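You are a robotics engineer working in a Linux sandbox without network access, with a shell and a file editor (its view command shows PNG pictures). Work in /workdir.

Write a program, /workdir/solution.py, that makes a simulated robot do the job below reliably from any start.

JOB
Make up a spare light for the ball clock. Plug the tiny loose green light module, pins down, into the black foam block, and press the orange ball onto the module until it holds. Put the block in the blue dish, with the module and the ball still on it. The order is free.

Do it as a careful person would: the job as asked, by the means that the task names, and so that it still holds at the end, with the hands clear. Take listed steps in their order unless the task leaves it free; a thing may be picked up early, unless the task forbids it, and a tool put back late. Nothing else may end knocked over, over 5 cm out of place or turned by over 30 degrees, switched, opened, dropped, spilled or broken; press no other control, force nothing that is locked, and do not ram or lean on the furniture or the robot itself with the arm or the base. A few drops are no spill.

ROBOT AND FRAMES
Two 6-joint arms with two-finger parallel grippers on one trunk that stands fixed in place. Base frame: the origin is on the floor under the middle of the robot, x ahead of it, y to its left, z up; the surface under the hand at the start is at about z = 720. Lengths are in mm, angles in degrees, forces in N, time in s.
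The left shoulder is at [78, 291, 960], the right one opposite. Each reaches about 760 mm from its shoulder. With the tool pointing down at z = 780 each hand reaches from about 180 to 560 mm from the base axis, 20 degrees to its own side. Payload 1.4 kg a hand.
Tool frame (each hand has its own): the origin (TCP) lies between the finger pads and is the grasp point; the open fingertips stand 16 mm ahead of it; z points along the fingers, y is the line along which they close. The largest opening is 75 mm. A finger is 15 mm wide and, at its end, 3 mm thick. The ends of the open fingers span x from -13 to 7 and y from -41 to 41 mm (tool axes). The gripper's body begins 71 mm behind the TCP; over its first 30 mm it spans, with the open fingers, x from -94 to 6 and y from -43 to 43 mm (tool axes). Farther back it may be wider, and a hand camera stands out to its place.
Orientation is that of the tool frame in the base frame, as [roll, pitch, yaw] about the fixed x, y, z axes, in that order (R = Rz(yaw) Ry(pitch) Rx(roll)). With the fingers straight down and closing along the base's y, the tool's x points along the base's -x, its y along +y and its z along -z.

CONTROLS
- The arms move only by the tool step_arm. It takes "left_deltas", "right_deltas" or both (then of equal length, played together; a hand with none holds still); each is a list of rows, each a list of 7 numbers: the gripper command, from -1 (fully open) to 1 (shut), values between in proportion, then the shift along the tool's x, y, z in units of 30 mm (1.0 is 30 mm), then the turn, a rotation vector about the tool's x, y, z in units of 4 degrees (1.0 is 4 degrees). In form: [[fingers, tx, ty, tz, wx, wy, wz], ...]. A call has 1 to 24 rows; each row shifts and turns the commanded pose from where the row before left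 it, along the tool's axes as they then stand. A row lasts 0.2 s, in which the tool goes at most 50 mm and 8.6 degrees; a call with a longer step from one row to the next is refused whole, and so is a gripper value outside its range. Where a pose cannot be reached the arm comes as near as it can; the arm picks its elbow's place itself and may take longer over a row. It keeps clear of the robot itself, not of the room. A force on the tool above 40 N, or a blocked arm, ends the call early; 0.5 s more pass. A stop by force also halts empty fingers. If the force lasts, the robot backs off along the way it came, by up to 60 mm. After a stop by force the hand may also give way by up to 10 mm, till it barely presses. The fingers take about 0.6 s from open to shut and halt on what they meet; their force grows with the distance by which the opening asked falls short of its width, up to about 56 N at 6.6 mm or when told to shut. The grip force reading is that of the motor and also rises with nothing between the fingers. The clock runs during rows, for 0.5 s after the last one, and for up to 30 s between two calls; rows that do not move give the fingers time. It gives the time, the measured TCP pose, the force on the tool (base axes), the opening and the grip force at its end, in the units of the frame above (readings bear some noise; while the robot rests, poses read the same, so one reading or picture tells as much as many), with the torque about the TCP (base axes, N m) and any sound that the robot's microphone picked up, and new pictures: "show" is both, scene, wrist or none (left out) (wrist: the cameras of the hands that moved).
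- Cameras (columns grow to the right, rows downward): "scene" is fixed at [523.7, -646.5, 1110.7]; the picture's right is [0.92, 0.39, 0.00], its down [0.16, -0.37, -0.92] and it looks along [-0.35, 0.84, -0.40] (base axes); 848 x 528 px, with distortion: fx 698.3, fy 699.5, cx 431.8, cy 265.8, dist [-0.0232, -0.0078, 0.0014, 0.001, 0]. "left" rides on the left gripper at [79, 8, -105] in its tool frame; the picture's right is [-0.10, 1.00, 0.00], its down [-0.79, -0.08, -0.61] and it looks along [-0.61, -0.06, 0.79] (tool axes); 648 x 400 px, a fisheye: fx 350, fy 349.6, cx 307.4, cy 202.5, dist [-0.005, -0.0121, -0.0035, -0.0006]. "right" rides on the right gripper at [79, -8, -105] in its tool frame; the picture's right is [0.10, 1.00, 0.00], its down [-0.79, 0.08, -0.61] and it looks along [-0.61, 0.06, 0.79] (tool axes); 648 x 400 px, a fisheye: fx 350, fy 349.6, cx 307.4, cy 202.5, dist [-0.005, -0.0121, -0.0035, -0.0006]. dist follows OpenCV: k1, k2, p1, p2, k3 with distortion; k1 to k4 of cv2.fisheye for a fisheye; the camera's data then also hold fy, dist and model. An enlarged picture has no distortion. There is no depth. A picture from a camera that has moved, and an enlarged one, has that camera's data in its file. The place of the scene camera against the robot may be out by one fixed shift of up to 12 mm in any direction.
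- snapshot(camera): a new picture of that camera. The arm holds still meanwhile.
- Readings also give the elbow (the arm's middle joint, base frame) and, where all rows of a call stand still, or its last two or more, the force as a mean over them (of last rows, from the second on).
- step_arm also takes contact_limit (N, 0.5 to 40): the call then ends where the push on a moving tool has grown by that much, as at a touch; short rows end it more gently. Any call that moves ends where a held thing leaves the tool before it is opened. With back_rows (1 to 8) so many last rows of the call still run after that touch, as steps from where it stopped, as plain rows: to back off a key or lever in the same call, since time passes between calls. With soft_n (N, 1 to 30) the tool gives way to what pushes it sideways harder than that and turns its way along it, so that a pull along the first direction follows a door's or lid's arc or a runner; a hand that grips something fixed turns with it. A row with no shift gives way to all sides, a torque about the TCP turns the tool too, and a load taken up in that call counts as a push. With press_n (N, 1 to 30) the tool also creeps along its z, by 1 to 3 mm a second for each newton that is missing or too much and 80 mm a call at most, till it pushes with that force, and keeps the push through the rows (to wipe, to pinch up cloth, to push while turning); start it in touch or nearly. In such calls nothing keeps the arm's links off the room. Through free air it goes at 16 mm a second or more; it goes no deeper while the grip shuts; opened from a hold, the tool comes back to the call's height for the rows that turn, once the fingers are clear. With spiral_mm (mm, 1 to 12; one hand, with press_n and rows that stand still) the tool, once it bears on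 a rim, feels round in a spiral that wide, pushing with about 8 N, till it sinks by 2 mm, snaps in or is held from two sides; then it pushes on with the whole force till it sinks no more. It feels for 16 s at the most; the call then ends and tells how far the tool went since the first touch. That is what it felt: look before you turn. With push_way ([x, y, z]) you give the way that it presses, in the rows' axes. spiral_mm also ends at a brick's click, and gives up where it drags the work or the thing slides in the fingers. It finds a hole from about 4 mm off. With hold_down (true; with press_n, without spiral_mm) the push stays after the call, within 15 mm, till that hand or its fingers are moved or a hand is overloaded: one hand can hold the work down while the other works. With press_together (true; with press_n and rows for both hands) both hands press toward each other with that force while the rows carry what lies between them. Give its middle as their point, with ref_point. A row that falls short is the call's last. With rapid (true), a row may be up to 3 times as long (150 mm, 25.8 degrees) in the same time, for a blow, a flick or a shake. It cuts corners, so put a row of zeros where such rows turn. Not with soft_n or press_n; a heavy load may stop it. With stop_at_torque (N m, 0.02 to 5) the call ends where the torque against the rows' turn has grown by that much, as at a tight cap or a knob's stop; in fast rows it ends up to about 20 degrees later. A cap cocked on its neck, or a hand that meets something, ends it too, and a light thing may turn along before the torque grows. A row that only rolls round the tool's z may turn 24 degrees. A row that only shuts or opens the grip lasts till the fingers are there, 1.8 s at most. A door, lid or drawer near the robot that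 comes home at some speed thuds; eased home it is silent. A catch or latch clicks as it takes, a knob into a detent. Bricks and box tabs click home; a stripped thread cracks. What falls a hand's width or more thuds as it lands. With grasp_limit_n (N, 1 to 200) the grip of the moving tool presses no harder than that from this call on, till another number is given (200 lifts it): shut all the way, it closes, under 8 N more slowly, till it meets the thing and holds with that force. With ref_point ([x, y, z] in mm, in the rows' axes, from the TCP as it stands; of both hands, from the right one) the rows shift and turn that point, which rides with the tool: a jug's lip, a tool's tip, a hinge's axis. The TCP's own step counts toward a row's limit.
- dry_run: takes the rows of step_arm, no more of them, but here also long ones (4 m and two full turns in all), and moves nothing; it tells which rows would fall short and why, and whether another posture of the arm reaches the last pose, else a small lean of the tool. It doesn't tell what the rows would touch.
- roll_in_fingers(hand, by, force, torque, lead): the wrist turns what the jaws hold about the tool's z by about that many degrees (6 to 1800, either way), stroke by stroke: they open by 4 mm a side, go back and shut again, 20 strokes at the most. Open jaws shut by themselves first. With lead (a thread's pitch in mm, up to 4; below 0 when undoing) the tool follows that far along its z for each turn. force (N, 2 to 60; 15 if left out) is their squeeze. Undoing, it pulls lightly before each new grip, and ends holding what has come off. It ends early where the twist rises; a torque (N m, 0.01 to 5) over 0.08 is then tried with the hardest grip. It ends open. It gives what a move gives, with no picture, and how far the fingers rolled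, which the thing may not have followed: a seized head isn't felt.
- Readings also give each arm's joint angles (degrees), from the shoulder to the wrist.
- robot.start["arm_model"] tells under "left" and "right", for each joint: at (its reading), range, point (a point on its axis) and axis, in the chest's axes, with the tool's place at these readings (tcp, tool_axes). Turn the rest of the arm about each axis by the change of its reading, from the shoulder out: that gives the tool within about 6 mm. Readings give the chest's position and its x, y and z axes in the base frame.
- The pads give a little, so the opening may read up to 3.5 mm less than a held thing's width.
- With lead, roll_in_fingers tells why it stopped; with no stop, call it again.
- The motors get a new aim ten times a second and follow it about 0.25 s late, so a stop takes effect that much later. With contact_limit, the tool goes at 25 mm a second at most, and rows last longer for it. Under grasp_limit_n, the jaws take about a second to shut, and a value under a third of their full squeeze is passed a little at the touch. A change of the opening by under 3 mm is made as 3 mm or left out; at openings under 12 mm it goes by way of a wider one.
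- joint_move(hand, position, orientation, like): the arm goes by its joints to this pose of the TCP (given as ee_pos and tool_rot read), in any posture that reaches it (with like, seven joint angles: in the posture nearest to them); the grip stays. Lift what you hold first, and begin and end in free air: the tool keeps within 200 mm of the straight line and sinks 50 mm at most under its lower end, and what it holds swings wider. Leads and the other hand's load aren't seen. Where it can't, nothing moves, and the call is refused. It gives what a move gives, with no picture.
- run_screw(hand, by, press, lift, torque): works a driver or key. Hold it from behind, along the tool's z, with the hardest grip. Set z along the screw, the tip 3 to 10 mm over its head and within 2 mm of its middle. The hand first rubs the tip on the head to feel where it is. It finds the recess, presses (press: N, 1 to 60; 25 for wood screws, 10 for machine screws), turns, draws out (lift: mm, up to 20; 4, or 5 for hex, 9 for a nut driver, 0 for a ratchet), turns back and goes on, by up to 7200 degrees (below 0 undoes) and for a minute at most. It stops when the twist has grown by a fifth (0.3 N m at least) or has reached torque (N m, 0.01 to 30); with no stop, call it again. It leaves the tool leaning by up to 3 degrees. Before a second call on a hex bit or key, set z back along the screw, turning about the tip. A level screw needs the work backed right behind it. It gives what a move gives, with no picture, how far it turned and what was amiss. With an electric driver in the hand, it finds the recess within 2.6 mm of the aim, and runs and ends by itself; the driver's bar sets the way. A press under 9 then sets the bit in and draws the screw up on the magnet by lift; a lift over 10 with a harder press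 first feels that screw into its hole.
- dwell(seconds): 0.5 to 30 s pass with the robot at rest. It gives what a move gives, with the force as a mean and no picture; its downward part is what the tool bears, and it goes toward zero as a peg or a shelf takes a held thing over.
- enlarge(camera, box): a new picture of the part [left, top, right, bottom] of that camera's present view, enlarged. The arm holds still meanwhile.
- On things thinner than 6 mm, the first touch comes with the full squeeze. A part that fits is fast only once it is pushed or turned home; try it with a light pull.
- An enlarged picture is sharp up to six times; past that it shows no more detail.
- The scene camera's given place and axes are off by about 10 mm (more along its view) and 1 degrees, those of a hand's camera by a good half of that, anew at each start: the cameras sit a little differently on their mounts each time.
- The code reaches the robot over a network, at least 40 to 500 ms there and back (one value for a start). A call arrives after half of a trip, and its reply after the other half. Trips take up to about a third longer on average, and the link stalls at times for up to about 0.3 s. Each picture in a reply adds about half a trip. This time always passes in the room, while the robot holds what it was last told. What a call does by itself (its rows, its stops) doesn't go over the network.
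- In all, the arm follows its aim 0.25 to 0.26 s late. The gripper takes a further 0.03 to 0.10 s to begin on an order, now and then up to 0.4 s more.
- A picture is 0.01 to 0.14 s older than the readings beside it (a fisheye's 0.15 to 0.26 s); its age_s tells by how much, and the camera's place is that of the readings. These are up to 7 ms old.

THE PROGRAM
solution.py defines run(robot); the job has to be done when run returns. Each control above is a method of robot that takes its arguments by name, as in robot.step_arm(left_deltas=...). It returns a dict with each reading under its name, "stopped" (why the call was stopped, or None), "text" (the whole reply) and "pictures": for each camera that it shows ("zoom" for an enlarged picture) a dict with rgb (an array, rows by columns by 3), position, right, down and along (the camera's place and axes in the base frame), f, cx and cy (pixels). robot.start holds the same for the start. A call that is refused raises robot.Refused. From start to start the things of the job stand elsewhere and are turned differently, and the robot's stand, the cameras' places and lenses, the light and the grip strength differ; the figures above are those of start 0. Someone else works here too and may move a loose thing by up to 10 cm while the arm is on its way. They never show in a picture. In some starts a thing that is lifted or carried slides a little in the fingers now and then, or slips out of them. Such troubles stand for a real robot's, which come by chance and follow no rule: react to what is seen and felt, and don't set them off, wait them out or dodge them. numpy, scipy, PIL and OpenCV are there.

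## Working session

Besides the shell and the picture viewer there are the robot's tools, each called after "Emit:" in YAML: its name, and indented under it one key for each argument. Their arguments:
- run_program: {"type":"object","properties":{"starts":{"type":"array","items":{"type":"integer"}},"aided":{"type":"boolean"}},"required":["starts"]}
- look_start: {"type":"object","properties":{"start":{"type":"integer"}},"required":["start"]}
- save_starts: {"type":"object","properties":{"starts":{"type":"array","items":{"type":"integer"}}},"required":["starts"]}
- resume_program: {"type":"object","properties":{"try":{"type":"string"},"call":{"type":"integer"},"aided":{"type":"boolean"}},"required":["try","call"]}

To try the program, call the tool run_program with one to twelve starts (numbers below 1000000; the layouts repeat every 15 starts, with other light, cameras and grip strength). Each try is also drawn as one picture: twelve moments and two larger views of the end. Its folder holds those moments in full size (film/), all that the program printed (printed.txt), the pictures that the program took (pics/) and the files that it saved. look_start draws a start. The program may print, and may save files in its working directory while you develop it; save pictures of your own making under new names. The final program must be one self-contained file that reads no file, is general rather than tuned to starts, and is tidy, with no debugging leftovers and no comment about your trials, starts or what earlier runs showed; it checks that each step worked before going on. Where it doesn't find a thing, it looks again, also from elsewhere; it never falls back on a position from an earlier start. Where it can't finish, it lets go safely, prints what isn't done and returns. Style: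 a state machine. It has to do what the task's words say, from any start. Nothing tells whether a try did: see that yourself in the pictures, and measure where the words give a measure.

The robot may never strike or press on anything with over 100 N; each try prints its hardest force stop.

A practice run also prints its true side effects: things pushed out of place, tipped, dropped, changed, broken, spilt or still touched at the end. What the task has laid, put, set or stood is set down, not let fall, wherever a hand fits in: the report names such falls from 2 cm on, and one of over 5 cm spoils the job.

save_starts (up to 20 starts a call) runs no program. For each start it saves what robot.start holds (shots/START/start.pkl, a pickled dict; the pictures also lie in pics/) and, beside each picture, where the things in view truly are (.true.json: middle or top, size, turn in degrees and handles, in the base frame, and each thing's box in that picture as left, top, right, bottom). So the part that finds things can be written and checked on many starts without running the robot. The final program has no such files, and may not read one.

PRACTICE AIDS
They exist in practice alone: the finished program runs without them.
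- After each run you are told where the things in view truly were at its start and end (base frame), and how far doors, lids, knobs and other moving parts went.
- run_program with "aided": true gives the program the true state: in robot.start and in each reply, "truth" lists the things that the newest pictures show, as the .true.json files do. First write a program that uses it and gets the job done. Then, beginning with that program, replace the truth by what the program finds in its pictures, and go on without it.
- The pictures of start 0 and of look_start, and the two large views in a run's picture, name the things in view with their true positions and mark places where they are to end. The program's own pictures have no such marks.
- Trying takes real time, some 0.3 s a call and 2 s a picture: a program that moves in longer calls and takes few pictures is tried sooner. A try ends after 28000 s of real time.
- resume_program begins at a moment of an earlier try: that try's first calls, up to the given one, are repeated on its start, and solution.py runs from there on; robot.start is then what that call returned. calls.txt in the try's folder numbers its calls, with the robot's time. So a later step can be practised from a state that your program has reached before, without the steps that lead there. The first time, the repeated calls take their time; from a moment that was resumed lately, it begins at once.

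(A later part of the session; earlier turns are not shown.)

Emit:
run_program:
  starts: [0,1,3,4,5,6,7,8,9,10,11,12]
  aided: true

```text
start 0: the program ran to its end; ended at 205 s after 192 calls; force stops 0; side effects: none; picture: runs/034_start0/film.png
truly, at the start (base frame, mm): black foam block middle [396.0, 63.0, 724.0], turned -21.0 degrees; light module from the foam block middle [271.0, 194.0, 724.0], turned 134.0 degrees; blue dish middle [351.0, -160.0, 731.0], turned -145.0 degrees; ping pong ball middle [480.0, -40.0, 740.0], turned -90.0 degrees; tester contact slider middle [497.0, 279.0, 745.0], slid to -0.0 (shut 0.0, open 12.0); cell tester middle [515.0, 310.0, 733.0], turned -90.0 degrees; green carrier board middle [545.0, -355.0, 757.0], turned -86.0 degrees; sleeve offcut middle [622.0, -240.0, 757.0], turned -98.0 degrees; offcut tin middle [635.0, -245.0, 761.0], turned -84.0 degrees; alkaline cell middle [468.0, 440.0, 729.0], turned -90.0 degrees; alkaline cell middle [488.0, 440.0, 729.0], turned -90.0 degrees; small cell tray middle [500.0, 440.0, 726.0], turned -90.0 degrees; rechargeable cell middle [508.0, 440.0, 729.0], turned -90.0 degrees; rechargeable cell middle [528.0, 440.0, 729.0], turned -90.0 degrees
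truly, at the end (base frame, mm): black foam block middle [349.0, -162.0, 726.0], turned -28.0 degrees; light module from the foam block middle [349.0, -162.0, 734.0], turned 152.0 degrees; blue dish middle [351.0, -160.0, 731.0], turned -145.0 degrees; ping pong ball middle [349.0, -162.0, 753.0], turned -96.0 degrees; green carrier board middle [545.0, -355.0, 757.0], turned -86.0 degrees; sleeve offcut middle [622.0, -240.0, 757.0], turned -98.0 degrees; offcut tin middle [635.0, -245.0, 761.0], turned -84.0 degrees; sleeve offcut middle [635.0, -245.0, 757.0], turned -84.0 degrees; tester contact slider middle [497.0, 279.0, 745.0], slid to -0.0 (shut 0.0, open 12.0); sleeve offcut middle [648.0, -250.0, 757.0], turned -70.0 degrees; cell tester middle [515.0, 310.0, 733.0], turned -90.0 degrees; alkaline cell middle [468.0, 440.0, 729.0], turned -90.0 degrees; brass wool pot middle [665.0, -385.0, 763.0], turned -90.0 degrees; white jumper wire middle [705.0, -13.0, 756.0]; blue jumper wire middle [702.0, -9.0, 753.0]; soldering iron middle [641.0, -465.0, 787.0], turned 0.0 degrees
truly, parts that move: tester contact slider slides from 0 (shut) to 12 (open) mm: -0 at the start, -0 to -0 on the way, -0 at the end
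DONE

start 1: the program ran to its end; ended at 504 s after 419 calls; force stops 0; side effects: ball spare is still touched; picture: runs/034_start1/film.png
truly, at the start (base frame, mm): black foam block middle [475.0, 58.0, 724.0], turned -63.0 degrees; light module from the foam block middle [339.0, 164.0, 724.0], turned 78.0 degrees; blue dish middle [329.0, -182.0, 731.0], turned -127.0 degrees; tester contact slider middle [547.0, 278.0, 745.0], slid to -0.0 (shut 0.0, open 12.0); ping pong ball middle [530.0, -40.0, 740.0], turned -90.0 degrees; cell tester middle [565.0, 310.0, 733.0], turned -90.0 degrees; green carrier board middle [595.0, -355.0, 757.0], turned -86.0 degrees; alkaline cell middle [518.0, 440.0, 729.0], turned -90.0 degrees; alkaline cell middle [538.0, 440.0, 729.0], turned -90.0 degrees
truly, at the end (base frame, mm): black foam block middle [637.0, 74.0, 770.0], turned -55.0 degrees; light module from the foam block middle [637.0, 74.0, 779.0], turned 125.0 degrees; blue dish middle [329.0, -182.0, 731.0], turned -127.0 degrees; ping pong ball middle [637.0, 75.0, 798.0], turned -66.0 degrees; yellow jumper wire middle [751.0, -6.0, 749.0]; blue jumper wire middle [752.0, -9.0, 753.0]; white jumper wire middle [755.0, -13.0, 756.0]; teal jumper wire middle [764.0, -3.0, 755.0]; ping pong ball middle [815.0, 58.0, 755.0], turned -104.0 degrees; ping pong ball middle [803.0, 8.0, 755.0], turned -104.0 degrees; seconds light module middle [815.0, 58.0, 736.0], turned -104.0 degrees; minutes light module middle [803.0, 8.0, 736.0], turned -104.0 degrees; ping pong ball middle [792.0, -39.0, 755.0], turned -104.0 degrees; clock breadboard middle [815.0, -4.0, 726.0], turned -104.0 degrees; hour light module middle [792.0, -39.0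, 736.0], turned -104.0 degrees; white jumper wire middle [846.0, 34.0, 776.0]
truly, parts that move: tester contact slider slides from 0 (shut) to 12 (open) mm: -0 at the start, -0 to -0 on the way, -0 at the end; third right parts cabinet drawer slides from 0 (shut) to 125 (open) mm: 0 at the start, 0 to 0 on the way, 0 at the end; bottom right parts cabinet drawer slides from 0 (shut) to 125 (open) mm: 0 at the start, 0 to 0 on the way, 0 at the end; second right parts cabinet drawer slides from 0 (shut) to 125 (open) mm: 0 at the start, 0 to 0 on the way, 0 at the end; third third parts cabinet drawer slides from 0 (shut) to 125 (open) mm: 0 at the start, 0 to 0 on the way, 0 at the end; bottom third parts cabinet drawer slides from 0 (shut) to 125 (open) mm: 0 at the start, 0 to 0 on the way, 0 at the end; top right parts cabinet drawer slides from 0 (shut) to 125 (open) mm: 0 at the start, 0 to 0 on the way, 0 at the end; second third parts cabinet drawer slides from 0 (shut) to 125 (open) mm: 0 at the start, 0 to 0 on the way, 0 at the end
PLUG_MODULE: stopped in row 5 (left hand): the held thing left the tool; the commanded pose is now the measured one
PRESS_BALL: the ball does not go home
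PRESS_BALL: a pose is out of reach
PRESS_BALL: a pose is out of reach
PRESS_BALL: a pose is out of reach
GIVE_UP

start 3: the program ran to its end; ended at 319 s after 227 calls; force stops 0; side effects: led spare is still touched; picture: runs/034_start3/film.png
truly, at the start (base frame, mm): black foam block middle [461.0, -111.0, 724.0], turned -136.0 degrees; light module from the foam block middle [327.0, 45.0, 724.0], turned 171.0 degrees; blue dish middle [245.0, -114.0, 731.0], turned -172.0 degrees; ping pong ball middle [530.0, -90.0, 740.0], turned -90.0 degrees; tester contact slider middle [547.0, 229.0, 745.0], slid to -0.0 (shut 0.0, open 12.0); cell tester middle [565.0, 260.0, 733.0], turned -90.0 degrees; green carrier board middle [595.0, -405.0, 757.0], turned -86.0 degrees; alkaline cell middle [518.0, 390.0, 729.0], turned -90.0 degrees; alkaline cell middle [538.0, 390.0, 729.0], turned -90.0 degrees; small cell tray middle [550.0, 390.0, 726.0], turned -90.0 degrees; rechargeable cell middle [558.0, 390.0, 729.0], turned -90.0 degrees; offcut tin middle [685.0, -295.0, 761.0], turned -84.0 degrees
truly, at the end (base frame, mm): black foam block middle [235.0, 33.0, 724.0], turned -112.0 degrees; light module from the foam block middle [234.0, 39.0, 755.0], turned 71.0 degrees; blue dish middle [245.0, -114.0, 731.0], turned -172.0 degrees; ping pong ball middle [530.0, -90.0, 740.0], turned -90.0 degrees; tester contact slider middle [547.0, 229.0, 745.0], slid to -0.0 (shut 0.0, open 12.0); cell tester middle [565.0, 260.0, 733.0], turned -90.0 degrees; green carrier board middle [595.0, -405.0, 757.0], turned -86.0 degrees
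truly, parts that move: tester contact slider slides from 0 (shut) to 12 (open) mm: -0 at the start, -0 to -0 on the way, -0 at the end; top right parts cabinet drawer slides from 0 (shut) to 125 (open) mm: 0 at the start, 0 to 0 on the way, 0 at the end; second right parts cabinet drawer slides from 0 (shut) to 125 (open) mm: 0 at the start, 0 to 0 on the way, 0 at the end
PLUG_MODULE: a pose is out of reach
PLUG_MODULE: a pose is out of reach
PLUG_MODULE: a pose is out of reach
PLUG_MODULE: a pose is out of reach
PLUG_MODULE: a pose is out of reach
GIVE_UP

start 4: the program ran to its end; ended at 204 s after 165 calls; force stops 0; side effects: none; picture: runs/034_start4/film.png
truly, at the start (base frame, mm): black foam block middle [473.0, 59.0, 724.0], turned 124.0 degrees; light module from the foam block middle [363.0, 260.0, 724.0], turned 121.0 degrees; blue dish middle [320.0, -106.0, 731.0], turned -98.0 degrees; tester contact slider middle [497.0, 278.0, 745.0], slid to -0.0 (shut 0.0, open 12.0); cell tester middle [515.0, 310.0, 733.0], turned -90.0 degrees; ping pong ball middle [480.0, -40.0, 740.0], turned -90.0 degrees; alkaline cell middle [468.0, 440.0, 729.0], turned -90.0 degrees; alkaline cell middle [488.0, 440.0, 729.0], turned -90.0 degrees; rechargeable cell middle [508.0, 440.0, 729.0], turned -90.0 degrees; small cell tray middle [500.0, 440.0, 726.0], turned -90.0 degrees; rechargeable cell middle [528.0, 440.0, 729.0], turned -90.0 degrees
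truly, at the end (base frame, mm): black foam block middle [325.0, -105.0, 726.0], turned 103.0 degrees; light module from the foam block middle [325.0, -105.0, 734.0], turned 103.0 degrees; blue dish middle [320.0, -106.0, 731.0], turned -98.0 degrees; ping pong ball middle [325.0, -105.0, 753.0], turned -85.0 degrees; tester contact slider middle [497.0, 278.0, 745.0], slid to -0.0 (shut 0.0, open 12.0); green carrier board middle [545.0, -355.0, 757.0], turned -86.0 degrees; cell tester middle [515.0, 310.0, 733.0], turned -90.0 degrees; offcut tin middle [635.0, -245.0, 761.0], turned -84.0 degrees; sleeve offcut middle [635.0, -245.0, 757.0], turned -84.0 degrees; sleeve offcut middle [648.0, -250.0, 757.0], turned -70.0 degrees; bare copper lead middle [605.0, -330.0, 754.0], turned -70.0 degrees; alkaline cell middle [468.0, 440.0, 729.0], turned -90.0 degrees; blue jumper wire middle [702.0, -9.0, 753.0]; white jumper wire middle [705.0, -13.0, 756.0]; alkaline cell middle [488.0, 440.0, 729.0], turned -90.0 degrees; yellow jumper wire middle [701.0, -6.0, 749.0]
truly, parts that move: tester contact slider slides from 0 (shut) to 12 (open) mm: -0 at the start, -0 to -0 on the way, -0 at the end; third right parts cabinet drawer slides from 0 (shut) to 125 (open) mm: 0 at the start, 0 to 0 on the way, 0 at the end; bottom right parts cabinet drawer slides from 0 (shut) to 125 (open) mm: 0 at the start, 0 to 0 on the way, 0 at the end
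DONE

start 5: the program ran to its end; ended at 533 s after 467 calls; force stops 0; side effects: ball spare is still touched; picture: runs/034_start5/film.png
truly, at the start (base frame, mm): black foam block middle [508.0, 105.0, 724.0], turned 102.0 degrees; light module from the foam block middle [395.0, 76.0, 724.0], turned -48.0 degrees; blue dish middle [457.0, -146.0, 731.0], turned 121.0 degrees; alkaline cell middle [568.0, 440.0, 729.0], turned -90.0 degrees; sponge middle [600.0, 555.0, 736.0]; alkaline cell middle [588.0, 440.0, 729.0], turned -90.0 degrees; red flat cell tub middle [580.0, 655.0, 745.0], turned -90.0 degrees; small cell tray middle [600.0, 440.0, 726.0], turned -90.0 degrees; rechargeable cell middle [608.0, 440.0, 729.0], turned -90.0 degrees; rechargeable cell middle [628.0, 440.0, 729.0], turned -90.0 degrees; cell tester middle [615.0, 310.0, 733.0], turned -90.0 degrees; tester contact slider middle [597.0, 278.0, 745.0], slid to -0.0 (shut 0.0, open 12.0); ping pong ball middle [580.0, -40.0, 740.0], turned -90.0 degrees
truly, at the end (base frame, mm): black foam block middle [589.0, 355.0, 764.0], turned 97.0 degrees; light module from the foam block middle [589.0, 355.0, 772.0], turned -83.0 degrees; blue dish middle [457.0, -146.0, 731.0], turned 121.0 degrees; ping pong ball middle [589.0, 355.0, 791.0], turned -49.0 degrees; cell tester middle [615.0, 310.0, 733.0], turned -90.0 degrees; tester contact slider middle [597.0, 278.0, 745.0], slid to -0.0 (shut 0.0, open 12.0); alkaline cell middle [588.0, 440.0, 729.0], turned -90.0 degrees; alkaline cell middle [568.0, 440.0, 729.0], turned -90.0 degrees; rechargeable cell middle [608.0, 440.0, 729.0], turned -90.0 degrees; small cell tray middle [600.0, 440.0, 726.0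], turned -90.0 degrees; rechargeable cell middle [628.0, 440.0, 729.0], turned -90.0 degrees; sponge middle [600.0, 555.0, 736.0]; processor chip middle [855.0, 364.0, 807.0], turned 0.0 degrees; third right parts cabinet drawer middle [865.0, 364.0, 822.0], slid to 0.0 (shut 0.0, open 125.0); bottom right parts cabinet drawer middle [865.0, 364.0, 749.0], slid to 0.0 (shut 0.0, open 125.0); capacitor middle [855.0, 364.0, 888.0], turned 0.0 degrees
truly, parts that move: tester contact slider slides from 0 (shut) to 12 (open) mm: -0 at the start, -0 to -0 on the way, -0 at the end; black binding post turns from 0 (shut) to 270 (open) degrees: -0 at the start, -0 to -0 on the way, -0 at the end; third right parts cabinet drawer slides from 0 (shut) to 125 (open) mm: 0 at the start, 0 to 0 on the way, 0 at the end; bottom right parts cabinet drawer slides from 0 (shut) to 125 (open) mm: 0 at the start, 0 to 0 on the way, 0 at the end; second right parts cabinet drawer slides from 0 (shut) to 125 (open) mm: 0 at the start, 0 to 0 on the way, 0 at the end; third third parts cabinet drawer slides from 0 (shut) to 125 (open) mm: 0 at the start, 0 to 0 on the way, 0 at the end; top right parts cabinet drawer slides from 0 (shut) to 125 (open) mm: 0 at the start, 0 to 0 on the way, 0 at the end; top third parts cabinet drawer slides from 0 (shut) to 125 (open) mm: 0 at the start, 0 to 0 on the way, 0 at the end
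PRESS_BALL: the foam block is no longer under the hand
PRESS_BALL: the light module is not in sight
PRESS_BALL: the light module is not in sight
PRESS_BALL: the light module is not in sight
PRESS_BALL: the light module is not in sight
GIVE_UP

start 6: the program ran to its end; ended at 527 s after 383 calls; force stops 0; side effects: ball spare is still touched; picture: runs/034_start6/film.png
truly, at the start (base frame, mm): black foam block middle [473.0, 29.0, 724.0], turned -87.0 degrees; light module from the foam block middle [364.0, 250.0, 724.0], turned -90.0 degrees; blue dish middle [326.0, -244.0, 731.0], turned -180.0 degrees; ping pong ball middle [530.0, -40.0, 740.0], turned -90.0 degrees; green carrier board middle [595.0, -355.0, 757.0], turned -86.0 degrees; tester contact slider middle [547.0, 278.0, 745.0], slid to -0.0 (shut 0.0, open 12.0); sleeve offcut middle [672.0, -240.0, 757.0], turned -98.0 degrees; offcut tin middle [685.0, -245.0, 761.0], turned -84.0 degrees; sleeve offcut middle [685.0, -245.0, 757.0], turned -84.0 degrees; cell tester middle [565.0, 310.0, 733.0], turned -90.0 degrees; soldering iron middle [690.0, -465.0, 787.0], turned 0.0 degrees; brass wool pot middle [715.0, -385.0, 763.0], turned -90.0 degrees; alkaline cell middle [518.0, 440.0, 729.0], turned -90.0 degrees
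truly, at the end (base frame, mm): black foam block middle [572.0, 290.0, 764.0], turned -79.0 degrees; light module from the foam block middle [572.0, 290.0, 772.0], turned -79.0 degrees; blue dish middle [326.0, -244.0, 731.0], turned -180.0 degrees; ping pong ball middle [572.0, 290.0, 791.0], turned -54.0 degrees; tester contact slider middle [547.0, 278.0, 745.0], slid to -0.0 (shut 0.0, open 12.0); cell tester middle [565.0, 310.0, 733.0], turned -90.0 degrees; rechargeable cell middle [558.0, 440.0, 729.0], turned -90.0 degrees; rechargeable cell middle [578.0, 440.0, 729.0], turned -90.0 degrees; alkaline cell middle [538.0, 440.0, 729.0], turned -90.0 degrees; small cell tray middle [550.0, 440.0, 726.0], turned -90.0 degrees; alkaline cell middle [518.0, 440.0, 729.0], turned -90.0 degrees; third right parts cabinet drawer middle [815.0, 364.0, 822.0], slid to 0.0 (shut 0.0, open 125.0); bottom right parts cabinet drawer middle [815.0, 364.0, 749.0], slid to 0.0 (shut 0.0, open 125.0); sponge middle [550.0, 555.0, 736.0]; second right parts cabinet drawer middle [815.0, 364.0, 895.0], slid to 0.0 (shut 0.0, open 125.0); third third parts cabinet drawer middle [815.0, 461.0, 822.0], slid to 0.0 (shut 0.0, open 125.0)
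truly, parts that move: tester contact slider slides from 0 (shut) to 12 (open) mm: -0 at the start, -0 to -0 on the way, -0 at the end; bottom right parts cabinet drawer slides from 0 (shut) to 125 (open) mm: 0 at the start, 0 to 0 on the way, 0 at the end; bottom third parts cabinet drawer slides from 0 (shut) to 125 (open) mm: 0 at the start, 0 to 0 on the way, 0 at the end; third right parts cabinet drawer slides from 0 (shut) to 125 (open) mm: 0 at the start, 0 to 0 on the way, 0 at the end; third third parts cabinet drawer slides from 0 (shut) to 125 (open) mm: 0 at the start, 0 to 0 on the way, 0 at the end; second right parts cabinet drawer slides from 0 (shut) to 125 (open) mm: 0 at the start, 0 to 0 on the way, 0 at the end; top right parts cabinet drawer slides from 0 (shut) to 125 (open) mm: 0 at the start, 0 to 0 on the way, 0 at the end; second third parts cabinet drawer slides from 0 (shut) to 125 (open) mm: 0 at the start, 0 to 0 on the way, 0 at the end
PRESS_BALL: the ball does not go home
PRESS_BALL: the foam block is no longer under the hand
PRESS_BALL: the light module is not in sight
SURVEY: the light module is not in sight
PRESS_BALL: the light module is not where it seemed to be
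GIVE_UP

start 7: the program ran to its end; ended at 187 s after 175 calls; force stops 0; side effects: none; picture: runs/034_start7/film.png
truly, at the start (base frame, mm): black foam block middle [410.0, -49.0, 724.0], turned 163.0 degrees; light module from the foam block middle [316.0, 189.0, 724.0], turned -94.0 degrees; blue dish middle [284.0, -76.0, 731.0], turned -145.0 degrees; ping pong ball middle [480.0, -40.0, 740.0], turned -90.0 degrees; tester contact slider middle [497.0, 279.0, 745.0], slid to -0.0 (shut 0.0, open 12.0); cell tester middle [515.0, 310.0, 733.0], turned -90.0 degrees; green carrier board middle [545.0, -355.0, 757.0], turned -86.0 degrees; offcut tin middle [635.0, -245.0, 761.0], turned -84.0 degrees; alkaline cell middle [468.0, 440.0, 729.0], turned -90.0 degrees; alkaline cell middle [488.0, 440.0, 729.0], turned -90.0 degrees
truly, at the end (base frame, mm): black foam block middle [278.0, -79.0, 726.0], turned 170.0 degrees; light module from the foam block middle [278.0, -79.0, 734.0], turned -10.0 degrees; blue dish middle [284.0, -76.0, 731.0], turned -145.0 degrees; ping pong ball middle [278.0, -79.0, 753.0], turned -77.0 degrees; tester contact slider middle [497.0, 279.0, 745.0], slid to -0.0 (shut 0.0, open 12.0); cell tester middle [515.0, 310.0, 733.0], turned -90.0 degrees; alkaline cell middle [468.0, 440.0, 729.0], turned -90.0 degrees; green carrier board middle [545.0, -355.0, 757.0], turned -86.0 degrees; alkaline cell middle [488.0, 440.0, 729.0], turned -90.0 degrees; offcut tin middle [635.0, -245.0, 761.0], turned -84.0 degrees; sleeve offcut middle [635.0, -245.0, 757.0], turned -84.0 degrees; small cell tray middle [500.0, 440.0, 726.0], turned -90.0 degrees; rechargeable cell middle [508.0, 440.0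, 729.0], turned -90.0 degrees; sleeve offcut middle [648.0, -250.0, 757.0], turned -70.0 degrees; rechargeable cell middle [528.0, 440.0, 729.0], turned -90.0 degrees; bare copper lead middle [605.0, -330.0, 754.0], turned -70.0 degrees
truly, parts that move: tester contact slider slides from 0 (shut) to 12 (open) mm: -0 at the start, -0 to -0 on the way, -0 at the end
DONE

start 8: the program ran to its end; ended at 385 s after 227 calls; force stops 0; side effects: none; picture: runs/034_start8/film.png
truly, at the start (base frame, mm): black foam block middle [455.0, 63.0, 724.0], turned -36.0 degrees; light module from the foam block middle [388.0, 216.0, 724.0], turned -98.0 degrees; blue dish middle [429.0, -92.0, 731.0], turned -97.0 degrees; ping pong ball middle [530.0, 10.0, 740.0], turned -90.0 degrees; green carrier board middle [595.0, -305.0, 757.0], turned -86.0 degrees; sleeve offcut middle [672.0, -190.0, 757.0], turned -98.0 degrees; offcut tin middle [685.0, -195.0, 761.0], turned -84.0 degrees; tester contact slider middle [547.0, 328.0, 745.0], slid to -0.0 (shut 0.0, open 12.0); soldering iron middle [690.0, -415.0, 787.0], turned 0.0 degrees; brass wool pot middle [715.0, -335.0, 763.0], turned -90.0 degrees; cell tester middle [565.0, 360.0, 733.0], turned -90.0 degrees
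truly, at the end (base frame, mm): black foam block middle [429.0, -87.0, 726.0], turned -64.0 degrees; light module from the foam block middle [429.0, -87.0, 734.0], turned -64.0 degrees; blue dish middle [429.0, -92.0, 731.0], turned -97.0 degrees; ping pong ball middle [429.0, -87.0, 753.0], turned -119.0 degrees; tester contact slider middle [547.0, 328.0, 745.0], slid to -0.0 (shut 0.0, open 12.0); sleeve offcut middle [672.0, -190.0, 757.0], turned -98.0 degrees; green carrier board middle [595.0, -305.0, 757.0], turned -86.0 degrees; offcut tin middle [685.0, -195.0, 761.0], turned -84.0 degrees; sleeve offcut middle [685.0, -195.0, 757.0], turned -84.0 degrees; sleeve offcut middle [698.0, -200.0, 757.0], turned -70.0 degrees; cell tester middle [565.0, 360.0, 733.0], turned -90.0 degrees; alkaline cell middle [518.0, 490.0, 729.0], turned -90.0 degrees; alkaline cell middle [538.0, 490.0, 729.0], turned -90.0 degrees; small cell tray middle [550.0, 490.0, 726.0], turned -90.0 degrees; rechargeable cell middle [558.0, 490.0, 729.0], turned -90.0 degrees; rechargeable cell middle [578.0, 490.0, 729.0], turned -90.0 degrees
truly, parts that move: tester contact slider slides from 0 (shut) to 12 (open) mm: -0 at the start, -0 to -0 on the way, -0 at the end
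PLUG_MODULE: stopped in row 4 (left hand): the held thing left the tool; the commanded pose is now the measured one
PLUG_MODULE: a pose is out of reach
DONE

start 9: the program ran to its end; ended at 192 s after 163 calls; force stops 0; side effects: none; picture: runs/034_start9/film.png
truly, at the start (base frame, mm): black foam block middle [473.0, -2.0, 724.0], turned 37.0 degrees; light module from the foam block middle [336.0, 193.0, 724.0], turned -36.0 degrees; blue dish middle [372.0, -262.0, 731.0], turned 118.0 degrees; ping pong ball middle [530.0, -90.0, 740.0], turned -90.0 degrees; tester contact slider middle [547.0, 228.0, 745.0], slid to -0.0 (shut 0.0, open 12.0); cell tester middle [565.0, 260.0, 733.0], turned -90.0 degrees; green carrier board middle [595.0, -405.0, 757.0], turned -86.0 degrees; sleeve offcut middle [672.0, -290.0, 757.0], turned -98.0 degrees; offcut tin middle [685.0, -295.0, 761.0], turned -84.0 degrees; sleeve offcut middle [685.0, -295.0, 757.0], turned -84.0 degrees; alkaline cell middle [518.0, 390.0, 729.0], turned -90.0 degrees; bare copper lead middle [655.0, -380.0, 754.0], turned -70.0 degrees; sleeve offcut middle [698.0, -300.0, 757.0], turned -70.0 degrees; alkaline cell middle [538.0, 390.0, 729.0], turned -90.0 degrees; small cell tray middle [550.0, 390.0, 726.0], turned -90.0 degrees; rechargeable cell middle [558.0, 390.0, 729.0], turned -90.0 degrees
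truly, at the end (base frame, mm): black foam block middle [366.0, -261.0, 726.0], turned -8.0 degrees; light module from the foam block middle [366.0, -261.0, 734.0], turned -8.0 degrees; blue dish middle [372.0, -262.0, 731.0], turned 118.0 degrees; ping pong ball middle [366.0, -261.0, 753.0], turned -107.0 degrees; green carrier board middle [595.0, -405.0, 757.0], turned -86.0 degrees; sleeve offcut middle [672.0, -290.0, 757.0], turned -98.0 degrees; bare copper lead middle [655.0, -380.0, 754.0], turned -70.0 degrees; offcut tin middle [685.0, -295.0, 761.0], turned -84.0 degrees; sleeve offcut middle [685.0, -295.0, 757.0], turned -84.0 degrees; tester contact slider middle [547.0, 228.0, 745.0], slid to -0.0 (shut 0.0, open 12.0); sleeve offcut middle [698.0, -300.0, 757.0], turned -70.0 degrees; cell tester middle [565.0, 260.0, 733.0], turned -90.0 degrees; alkaline cell middle [518.0, 390.0, 729.0], turned -90.0 degrees; soldering iron middle [690.0, -515.0, 787.0], turned 0.0 degrees; brass wool pot middle [715.0, -435.0, 763.0], turned -90.0 degrees; alkaline cell middle [538.0, 390.0, 729.0], turned -90.0 degrees
truly, parts that move: tester contact slider slides from 0 (shut) to 12 (open) mm: -0 at the start, -0 to -0 on the way, -0 at the end
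DONE

start 10: the program ran to its end; ended at 271 s after 351 calls; force stops 0; side effects: none; picture: runs/034_start10/film.png
truly, at the start (base frame, mm): black foam block middle [523.0, 127.0, 724.0], turned -55.0 degrees; light module from the foam block middle [389.0, 146.0, 724.0], turned -15.0 degrees; blue dish middle [362.0, 25.0, 731.0], turned 68.0 degrees; tester contact slider middle [597.0, 328.0, 745.0], slid to -0.0 (shut 0.0, open 12.0); ping pong ball middle [580.0, 10.0, 740.0], turned -90.0 degrees; cell tester middle [615.0, 360.0, 733.0], turned -90.0 degrees; alkaline cell middle [568.0, 490.0, 729.0], turned -90.0 degrees; alkaline cell middle [588.0, 490.0, 729.0], turned -90.0 degrees
truly, at the end (base frame, mm): black foam block middle [281.0, 90.0, 724.0], turned -81.0 degrees; light module from the foam block middle [281.0, 90.0, 732.0], turned -81.0 degrees; blue dish middle [363.0, 25.0, 731.0], turned 68.0 degrees; ping pong ball middle [652.0, 34.0, 740.0], turned 33.0 degrees; blue jumper wire middle [802.0, 41.0, 753.0]; tester contact slider middle [597.0, 328.0, 745.0], slid to -0.0 (shut 0.0, open 12.0); ping pong ball middle [842.0, 11.0, 755.0], turned -104.0 degrees; red timekeeper module middle [832.0, -22.0, 734.0], turned -104.0 degrees; ping pong ball middle [853.0, 58.0, 755.0], turned -104.0 degrees; minutes light module middle [853.0, 58.0, 736.0], turned -104.0 degrees; clock breadboard middle [865.0, 46.0, 726.0], turned -104.0 degrees; ping pong ball middle [865.0, 108.0, 755.0], turned -104.0 degrees; red jumper wire middle [861.0, -24.0, 773.0]; black jumper wire middle [858.0, -33.0, 775.0]; offcut tin middle [735.0, -195.0, 761.0], turned -84.0 degrees; seconds light module middle [865.0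, 108.0, 736.0], turned -104.0 degrees
truly, parts that move: tester contact slider slides from 0 (shut) to 12 (open) mm: -0 at the start, -0 to -0 on the way, -0 at the end
PRESS_BALL: a pose is out of reach
SURVEY: the ball is not in sight
PICK_BALL: the ball is out of reach
PICK_BALL: the hand cannot get to the ball
PICK_BALL: the ball is not in sight
GIVE_UP

start 11: the program ran to its end; ended at 235 s after 153 calls; force stops 0; side effects: ball spare is still touched; picture: runs/034_start11/film.png
truly, at the start (base frame, mm): black foam block middle [436.0, 113.0, 724.0], turned 2.0 degrees; light module from the foam block middle [337.0, 232.0, 724.0], turned -139.0 degrees; blue dish middle [374.0, -150.0, 731.0], turned 38.0 degrees; ping pong ball middle [480.0, 10.0, 740.0], turned -90.0 degrees; tester contact slider middle [497.0, 329.0, 745.0], slid to -0.0 (shut 0.0, open 12.0); cell tester middle [515.0, 360.0, 733.0], turned -90.0 degrees; green carrier board middle [545.0, -305.0, 757.0], turned -86.0 degrees; alkaline cell middle [468.0, 490.0, 729.0], turned -90.0 degrees; sleeve offcut middle [622.0, -190.0, 757.0], turned -98.0 degrees; alkaline cell middle [488.0, 490.0, 729.0], turned -90.0 degrees
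truly, at the end (base frame, mm): black foam block middle [362.0, 38.0, 755.0], turned -12.0 degrees; light module from the foam block middle [362.0, 38.0, 763.0], turned 168.0 degrees; blue dish middle [374.0, -150.0, 731.0], turned 38.0 degrees; ping pong ball middle [362.0, 38.0, 783.0], turned -97.0 degrees; tester contact slider middle [497.0, 329.0, 745.0], slid to -0.0 (shut 0.0, open 12.0); yellow jumper wire middle [701.0, 44.0, 749.0]; blue jumper wire middle [702.0, 41.0, 753.0]; white jumper wire middle [705.0, 37.0, 756.0]; sleeve offcut middle [622.0, -190.0, 757.0], turned -98.0 degrees; teal jumper wire middle [714.0, 48.0, 755.0]; sleeve offcut middle [635.0, -195.0, 757.0], turned -84.0 degrees; offcut tin middle [635.0, -195.0, 761.0], turned -84.0 degrees; cell tester middle [515.0, 360.0, 733.0], turned -90.0 degrees; sleeve offcut middle [648.0, -200.0, 757.0], turned -70.0 degrees; red timekeeper module middle [732.0, -21.0, 734.0], turned -104.0 degrees; ping pong ball middle [742.0, 11.0, 755.0], turned -104.0 degrees
truly, parts that move: tester contact slider slides from 0 (shut) to 12 (open) mm: -0 at the start, -0 to -0 on the way, -0 at the end
PUT_IN_DISH: a pose is out of reach
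RECOVER: a pose is out of reach
RECOVER: a pose is out of reach
RECOVER: a pose is out of reach
RECOVER: a pose is out of reach
GIVE_UP

start 12: the program ran to its end; ended at 210 s after 190 calls; force stops 0; side effects: none; picture: runs/034_start12/film.png
truly, at the start (base frame, mm): black foam block middle [483.0, -21.0, 724.0], turned -161.0 degrees; light module from the foam block middle [284.0, 19.0, 724.0], turned -122.0 degrees; blue dish middle [366.0, -249.0, 731.0], turned 3.0 degrees; alkaline cell middle [468.0, 390.0, 729.0], turned -90.0 degrees; green carrier board middle [545.0, -405.0, 757.0], turned -86.0 degrees; alkaline cell middle [488.0, 390.0, 729.0], turned -90.0 degrees; sponge middle [500.0, 505.0, 736.0]; small cell tray middle [500.0, 390.0, 726.0], turned -90.0 degrees; rechargeable cell middle [508.0, 390.0, 729.0], turned -90.0 degrees; ping pong ball middle [480.0, -90.0, 740.0], turned -90.0 degrees; rechargeable cell middle [528.0, 390.0, 729.0], turned -90.0 degrees; sleeve offcut middle [622.0, -290.0, 757.0], turned -98.0 degrees; red flat cell tub middle [480.0, 605.0, 745.0], turned -90.0 degrees; offcut tin middle [635.0, -295.0, 761.0], turned -84.0 degrees; tester contact slider middle [497.0, 228.0, 745.0], slid to -0.0 (shut 0.0, open 12.0); cell tester middle [515.0, 260.0, 733.0], turned -90.0 degrees
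truly, at the end (base frame, mm): black foam block middle [359.0, -250.0, 726.0], turned 178.0 degrees; light module from the foam block middle [359.0, -250.0, 734.0], turned -1.0 degrees; blue dish middle [366.0, -249.0, 731.0], turned 3.0 degrees; ping pong ball middle [359.0, -250.0, 753.0], turned -107.0 degrees; green carrier board middle [545.0, -405.0, 757.0], turned -86.0 degrees; sleeve offcut middle [622.0, -290.0, 757.0], turned -98.0 degrees; offcut tin middle [635.0, -295.0, 761.0], turned -84.0 degrees; tester contact slider middle [497.0, 228.0, 745.0], slid to -0.0 (shut 0.0, open 12.0); cell tester middle [515.0, 260.0, 733.0], turned -90.0 degrees; soldering iron middle [640.0, -515.0, 787.0], turned 0.0 degrees; brass wool pot middle [665.0, -435.0, 763.0], turned -90.0 degrees; alkaline cell middle [468.0, 390.0, 729.0], turned -90.0 degrees; alkaline cell middle [488.0, 390.0, 729.0], turned -90.0 degrees; small cell tray middle [500.0, 390.0, 726.0], turned -90.0 degrees; rechargeable cell middle [508.0, 390.0, 729.0], turned -90.0 degrees; iron rest middle [650.0, -515.0, 775.0], turned -90.0 degrees
truly, parts that move: tester contact slider slides from 0 (shut) to 12 (open) mm: -0 at the start, -0 to -0 on the way, -0 at the end
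DONE
```

```bash
cd /workdir; for s in 1 5 6; do echo "== $s"; awk '/STATE PICK_BALL/{f=1} f' runs/034_start$s/trace.txt | grep -E "slant|gap|heard|STATE|fit.*(foam|module)" | sed -E "s/ +/ /g; s/at\[.*\{'heard/ heard/; s/foam block/F/; s/light module/M/" | awk '/fit/{printf "%s ",$0;next}{print}' | head -13 | cut -c1-130; done
```

```text
== 1
STATE PICK_BALL
slant 20
STATE PRESS_BALL
 fit33 M sup 0.96 at [373.8 28.3 732.7] yaw 103.9 tilt 1.6  fit35 F sup 1.00 at [372.8 26.2 729.5] yaw 104.0 tilt 0.2 gap [ 2.1 -0
 fit37 F sup 1.00 at [373. 26.2 730.3] yaw 104.1 tilt 0.2 gap [-1.8 0.2 10. ]
 fit39 F sup 1.00 at [373.2 24. 728.8] yaw 103.6 tilt 0.2 gap [-0. 0.4 0.9]
 fit41 F sup 1.00 at [371.3 23. 731.3] yaw 104.1 tilt 0.3 gap [2.4 0.3 8.6]
 fit43 F sup 1.00 at [370.2 21.2 728.8] yaw 104.1 tilt 0.3 gap [0. 0.2 1. ]
 fit45 F sup 0.98 at [369.4 19.9 729.6] yaw 104.2 tilt 0.3 gap [ 1.2 -0.1 9.7]
 fit47 F sup 1.00 at [368. 19.1 728.8] yaw 104.1 tilt 0.3 gap [-0.1 -0.2 1. ]
 fit49 F sup 1.00 at [366.3 17.6 730.1] yaw 104.2 tilt 0.3 gap [ 2.2 -0.1 8. ]
 fit51 F sup 1.00 at [365.5 16.8 728.4] yaw 104.2 tilt 0.4 gap [-0.1 -0. 1.1]
 fit53 F sup 0.98 at [363.1 15.9 729.6] yaw 104.5 tilt 0.3 gap [ 2.6 -0.2 8. ]
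== 5
STATE PICK_BALL
slant 30
STATE PRESS_BALL
 fit23 M sup 0.96 at [341.4 -2.5 726.9] yaw 76.1 tilt 2.4  fit25 F sup 0.96 at [342.9 -6.1 724.4] yaw 76.2 tilt 0.4 gap [ 1.3 2.7 
 fit27 F sup 0.76 at [342.6 -9.7 724.4] yaw 76.1 tilt 0.3 gap [ 1.8 1.4 11.1]
 fit29 F sup 0.97 at [345.5 -5. 723.6] yaw 75.9 tilt 0.2 gap [-4.4 -1.4 3.4]
 fit31 F sup 0.69 at [343.4 -7.7 724.3] yaw 76.3 tilt 0.2 gap [2.2 1. 9.8]
 fit33 F sup 0.97 at [346.6 -1.6 723.4] yaw 76.3 tilt 0.3 gap [-4.2 -1.2 3.6]
 fit35 F sup 0.68 at [346.3 -5.2 723.9] yaw 76.2 tilt 0.4 gap [1.9 1.7 9.8]
 fit37 F sup 0.68 at [348.6 -4. 723.3] yaw 76.0 tilt 0.4 gap [0.9 1.4 3.6]
 fit39 F sup 0.72 at [348.8 -3.5 723.9] yaw 76.0 tilt 0.4 gap [-3. -0.8 8.7]
 fit41 F sup 0.97 at [352.2 5.6 723.4] yaw 76.3 tilt 0.4 gap [-7.7 -2.6 2.4]
 fit43 F sup 1.00 at [353.7 10. 723.1] yaw 77.5 tilt 0.4 gap [-13.5 -3.1 -1.4]
== 6
STATE PICK_BALL
slant 25
STATE PRESS_BALL
 fit23 M sup 0.98 at [372.4 26. 731.9] yaw 87.1 tilt 4.4  fit25 F sup 1.00 at [368.5 29.1 734.3] yaw 87.2 tilt 0.5 gap [-3. -1.5 1
 fit27 F sup 0.97 at [369.1 28.8 734.7] yaw 87.3 tilt 0.6 gap [-1.5 1.2 9.1]
 fit29 F sup 1.00 at [370.5 28.6 733.1] yaw 87.1 tilt 0.5 gap [-2.2 0.4 3.3]
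 fit31 F sup 1.00 at [371. 27.8 734.7] yaw 87.0 tilt 0.7 gap [-1. 0.2 8.2]
 fit33 F sup 1.00 at [370.5 28. 733.2] yaw 87.0 tilt 0.5 gap [-1.5 -2.5 3.6]
 fit35 F sup 1.00 at [370.9 29.2 734.9] yaw 87.1 tilt 0.7 gap [-0.5 -1.8 8.5]
 fit37 F sup 0.97 at [369.6 30.7 733.3] yaw 87.3 tilt 0.7 gap [-1.2 -1.9 3.5]
 fit39 F sup 1.00 at [370.5 30.9 734.7] yaw 87.3 tilt 0.8 gap [-1.7 -0.5 9.2]
 fit41 F sup 1.00 at [369.6 30.6 733.7] yaw 87.2 tilt 0.7 gap [-0.5 0.9 0.8]
 fit43 F sup 1.00 at [369.4 29.7 735. ] yaw 87.0 tilt 0.7 gap [1.2 0.9 9.7]
```

```bash
cd /workdir; for s in 3 8 10 11; do echo "== $s"; grep -E "^spot|^slant" runs/034_start$s/trace.txt | head -6 | tr '\n' ';'; echo; grep -m1 "out of reach" runs/034_start$s/trace.txt | sed 's/lead.*as the arm can//' | cut -c1-220; done
```

```text
== 3
spot [ 460.3 -114.   725.2] 238.92078632979744 [240.   30.  725.2] 26.317615687552305;spot [ 460.3 -114.   725.2] 238.92078632979744 [240.   30.  725.2] 26.317615687552305;slant 15;slant 15;slant 0;slant 0;
 l t94.6 n4 at[234.9  38.4 767.2] ': "row 1 (row 1: the arm would meet the robot's body; short by 5.0 mm and 0.0 degrees)"}
== 8
spot [449.6  49.6 724.8] 87.0801015847658 [360.   30.  724.8] 9.17221658639446;spot [449.6  49.6 724.8] 87.0801015847658 [360.   30.  724.8] 9.17221658639446;slant 5;slant 0;slant 0;slant 0;
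 l t155.4 n5 at[333.4   3.3 784.5] ': 'row 3 (row 3: the arm would meet the other arm; short by 3.0 mm and 0.0 degrees)'}
== 10
spot [524.2 111.7 728.9] 170.53295678878771 [240.  110.  728.9] 28.419547220103812;spot [524.2 111.7 728.9] 170.53295678878771 [240.  110.  728.9] 28.419547220103812;slant 15;slant 0;slant 0;slant 45;
 r t161.3 n24 at[245.8 112.7 746. ] ': "row 7 (row 7: the arm would meet the robot's body; short by 1.0 mm and 7.0 degrees)"}
== 11
spot [449.5 111.4 729.1] 116.58580592509543 [360.   30.  729.1] 12.103109952008843;spot [449.5 111.4 729.1] 116.58580592509543 [360.   30.  729.1] 12.103109952008843;slant 0;slant 0;slant 10;slant 5;
 r t218.2 n10 at[356.6  43.1 790.1] ': 'row 9 (row 9: the arm would meet the other arm; short by 5.0 mm and 0.0 degrees)'}
```

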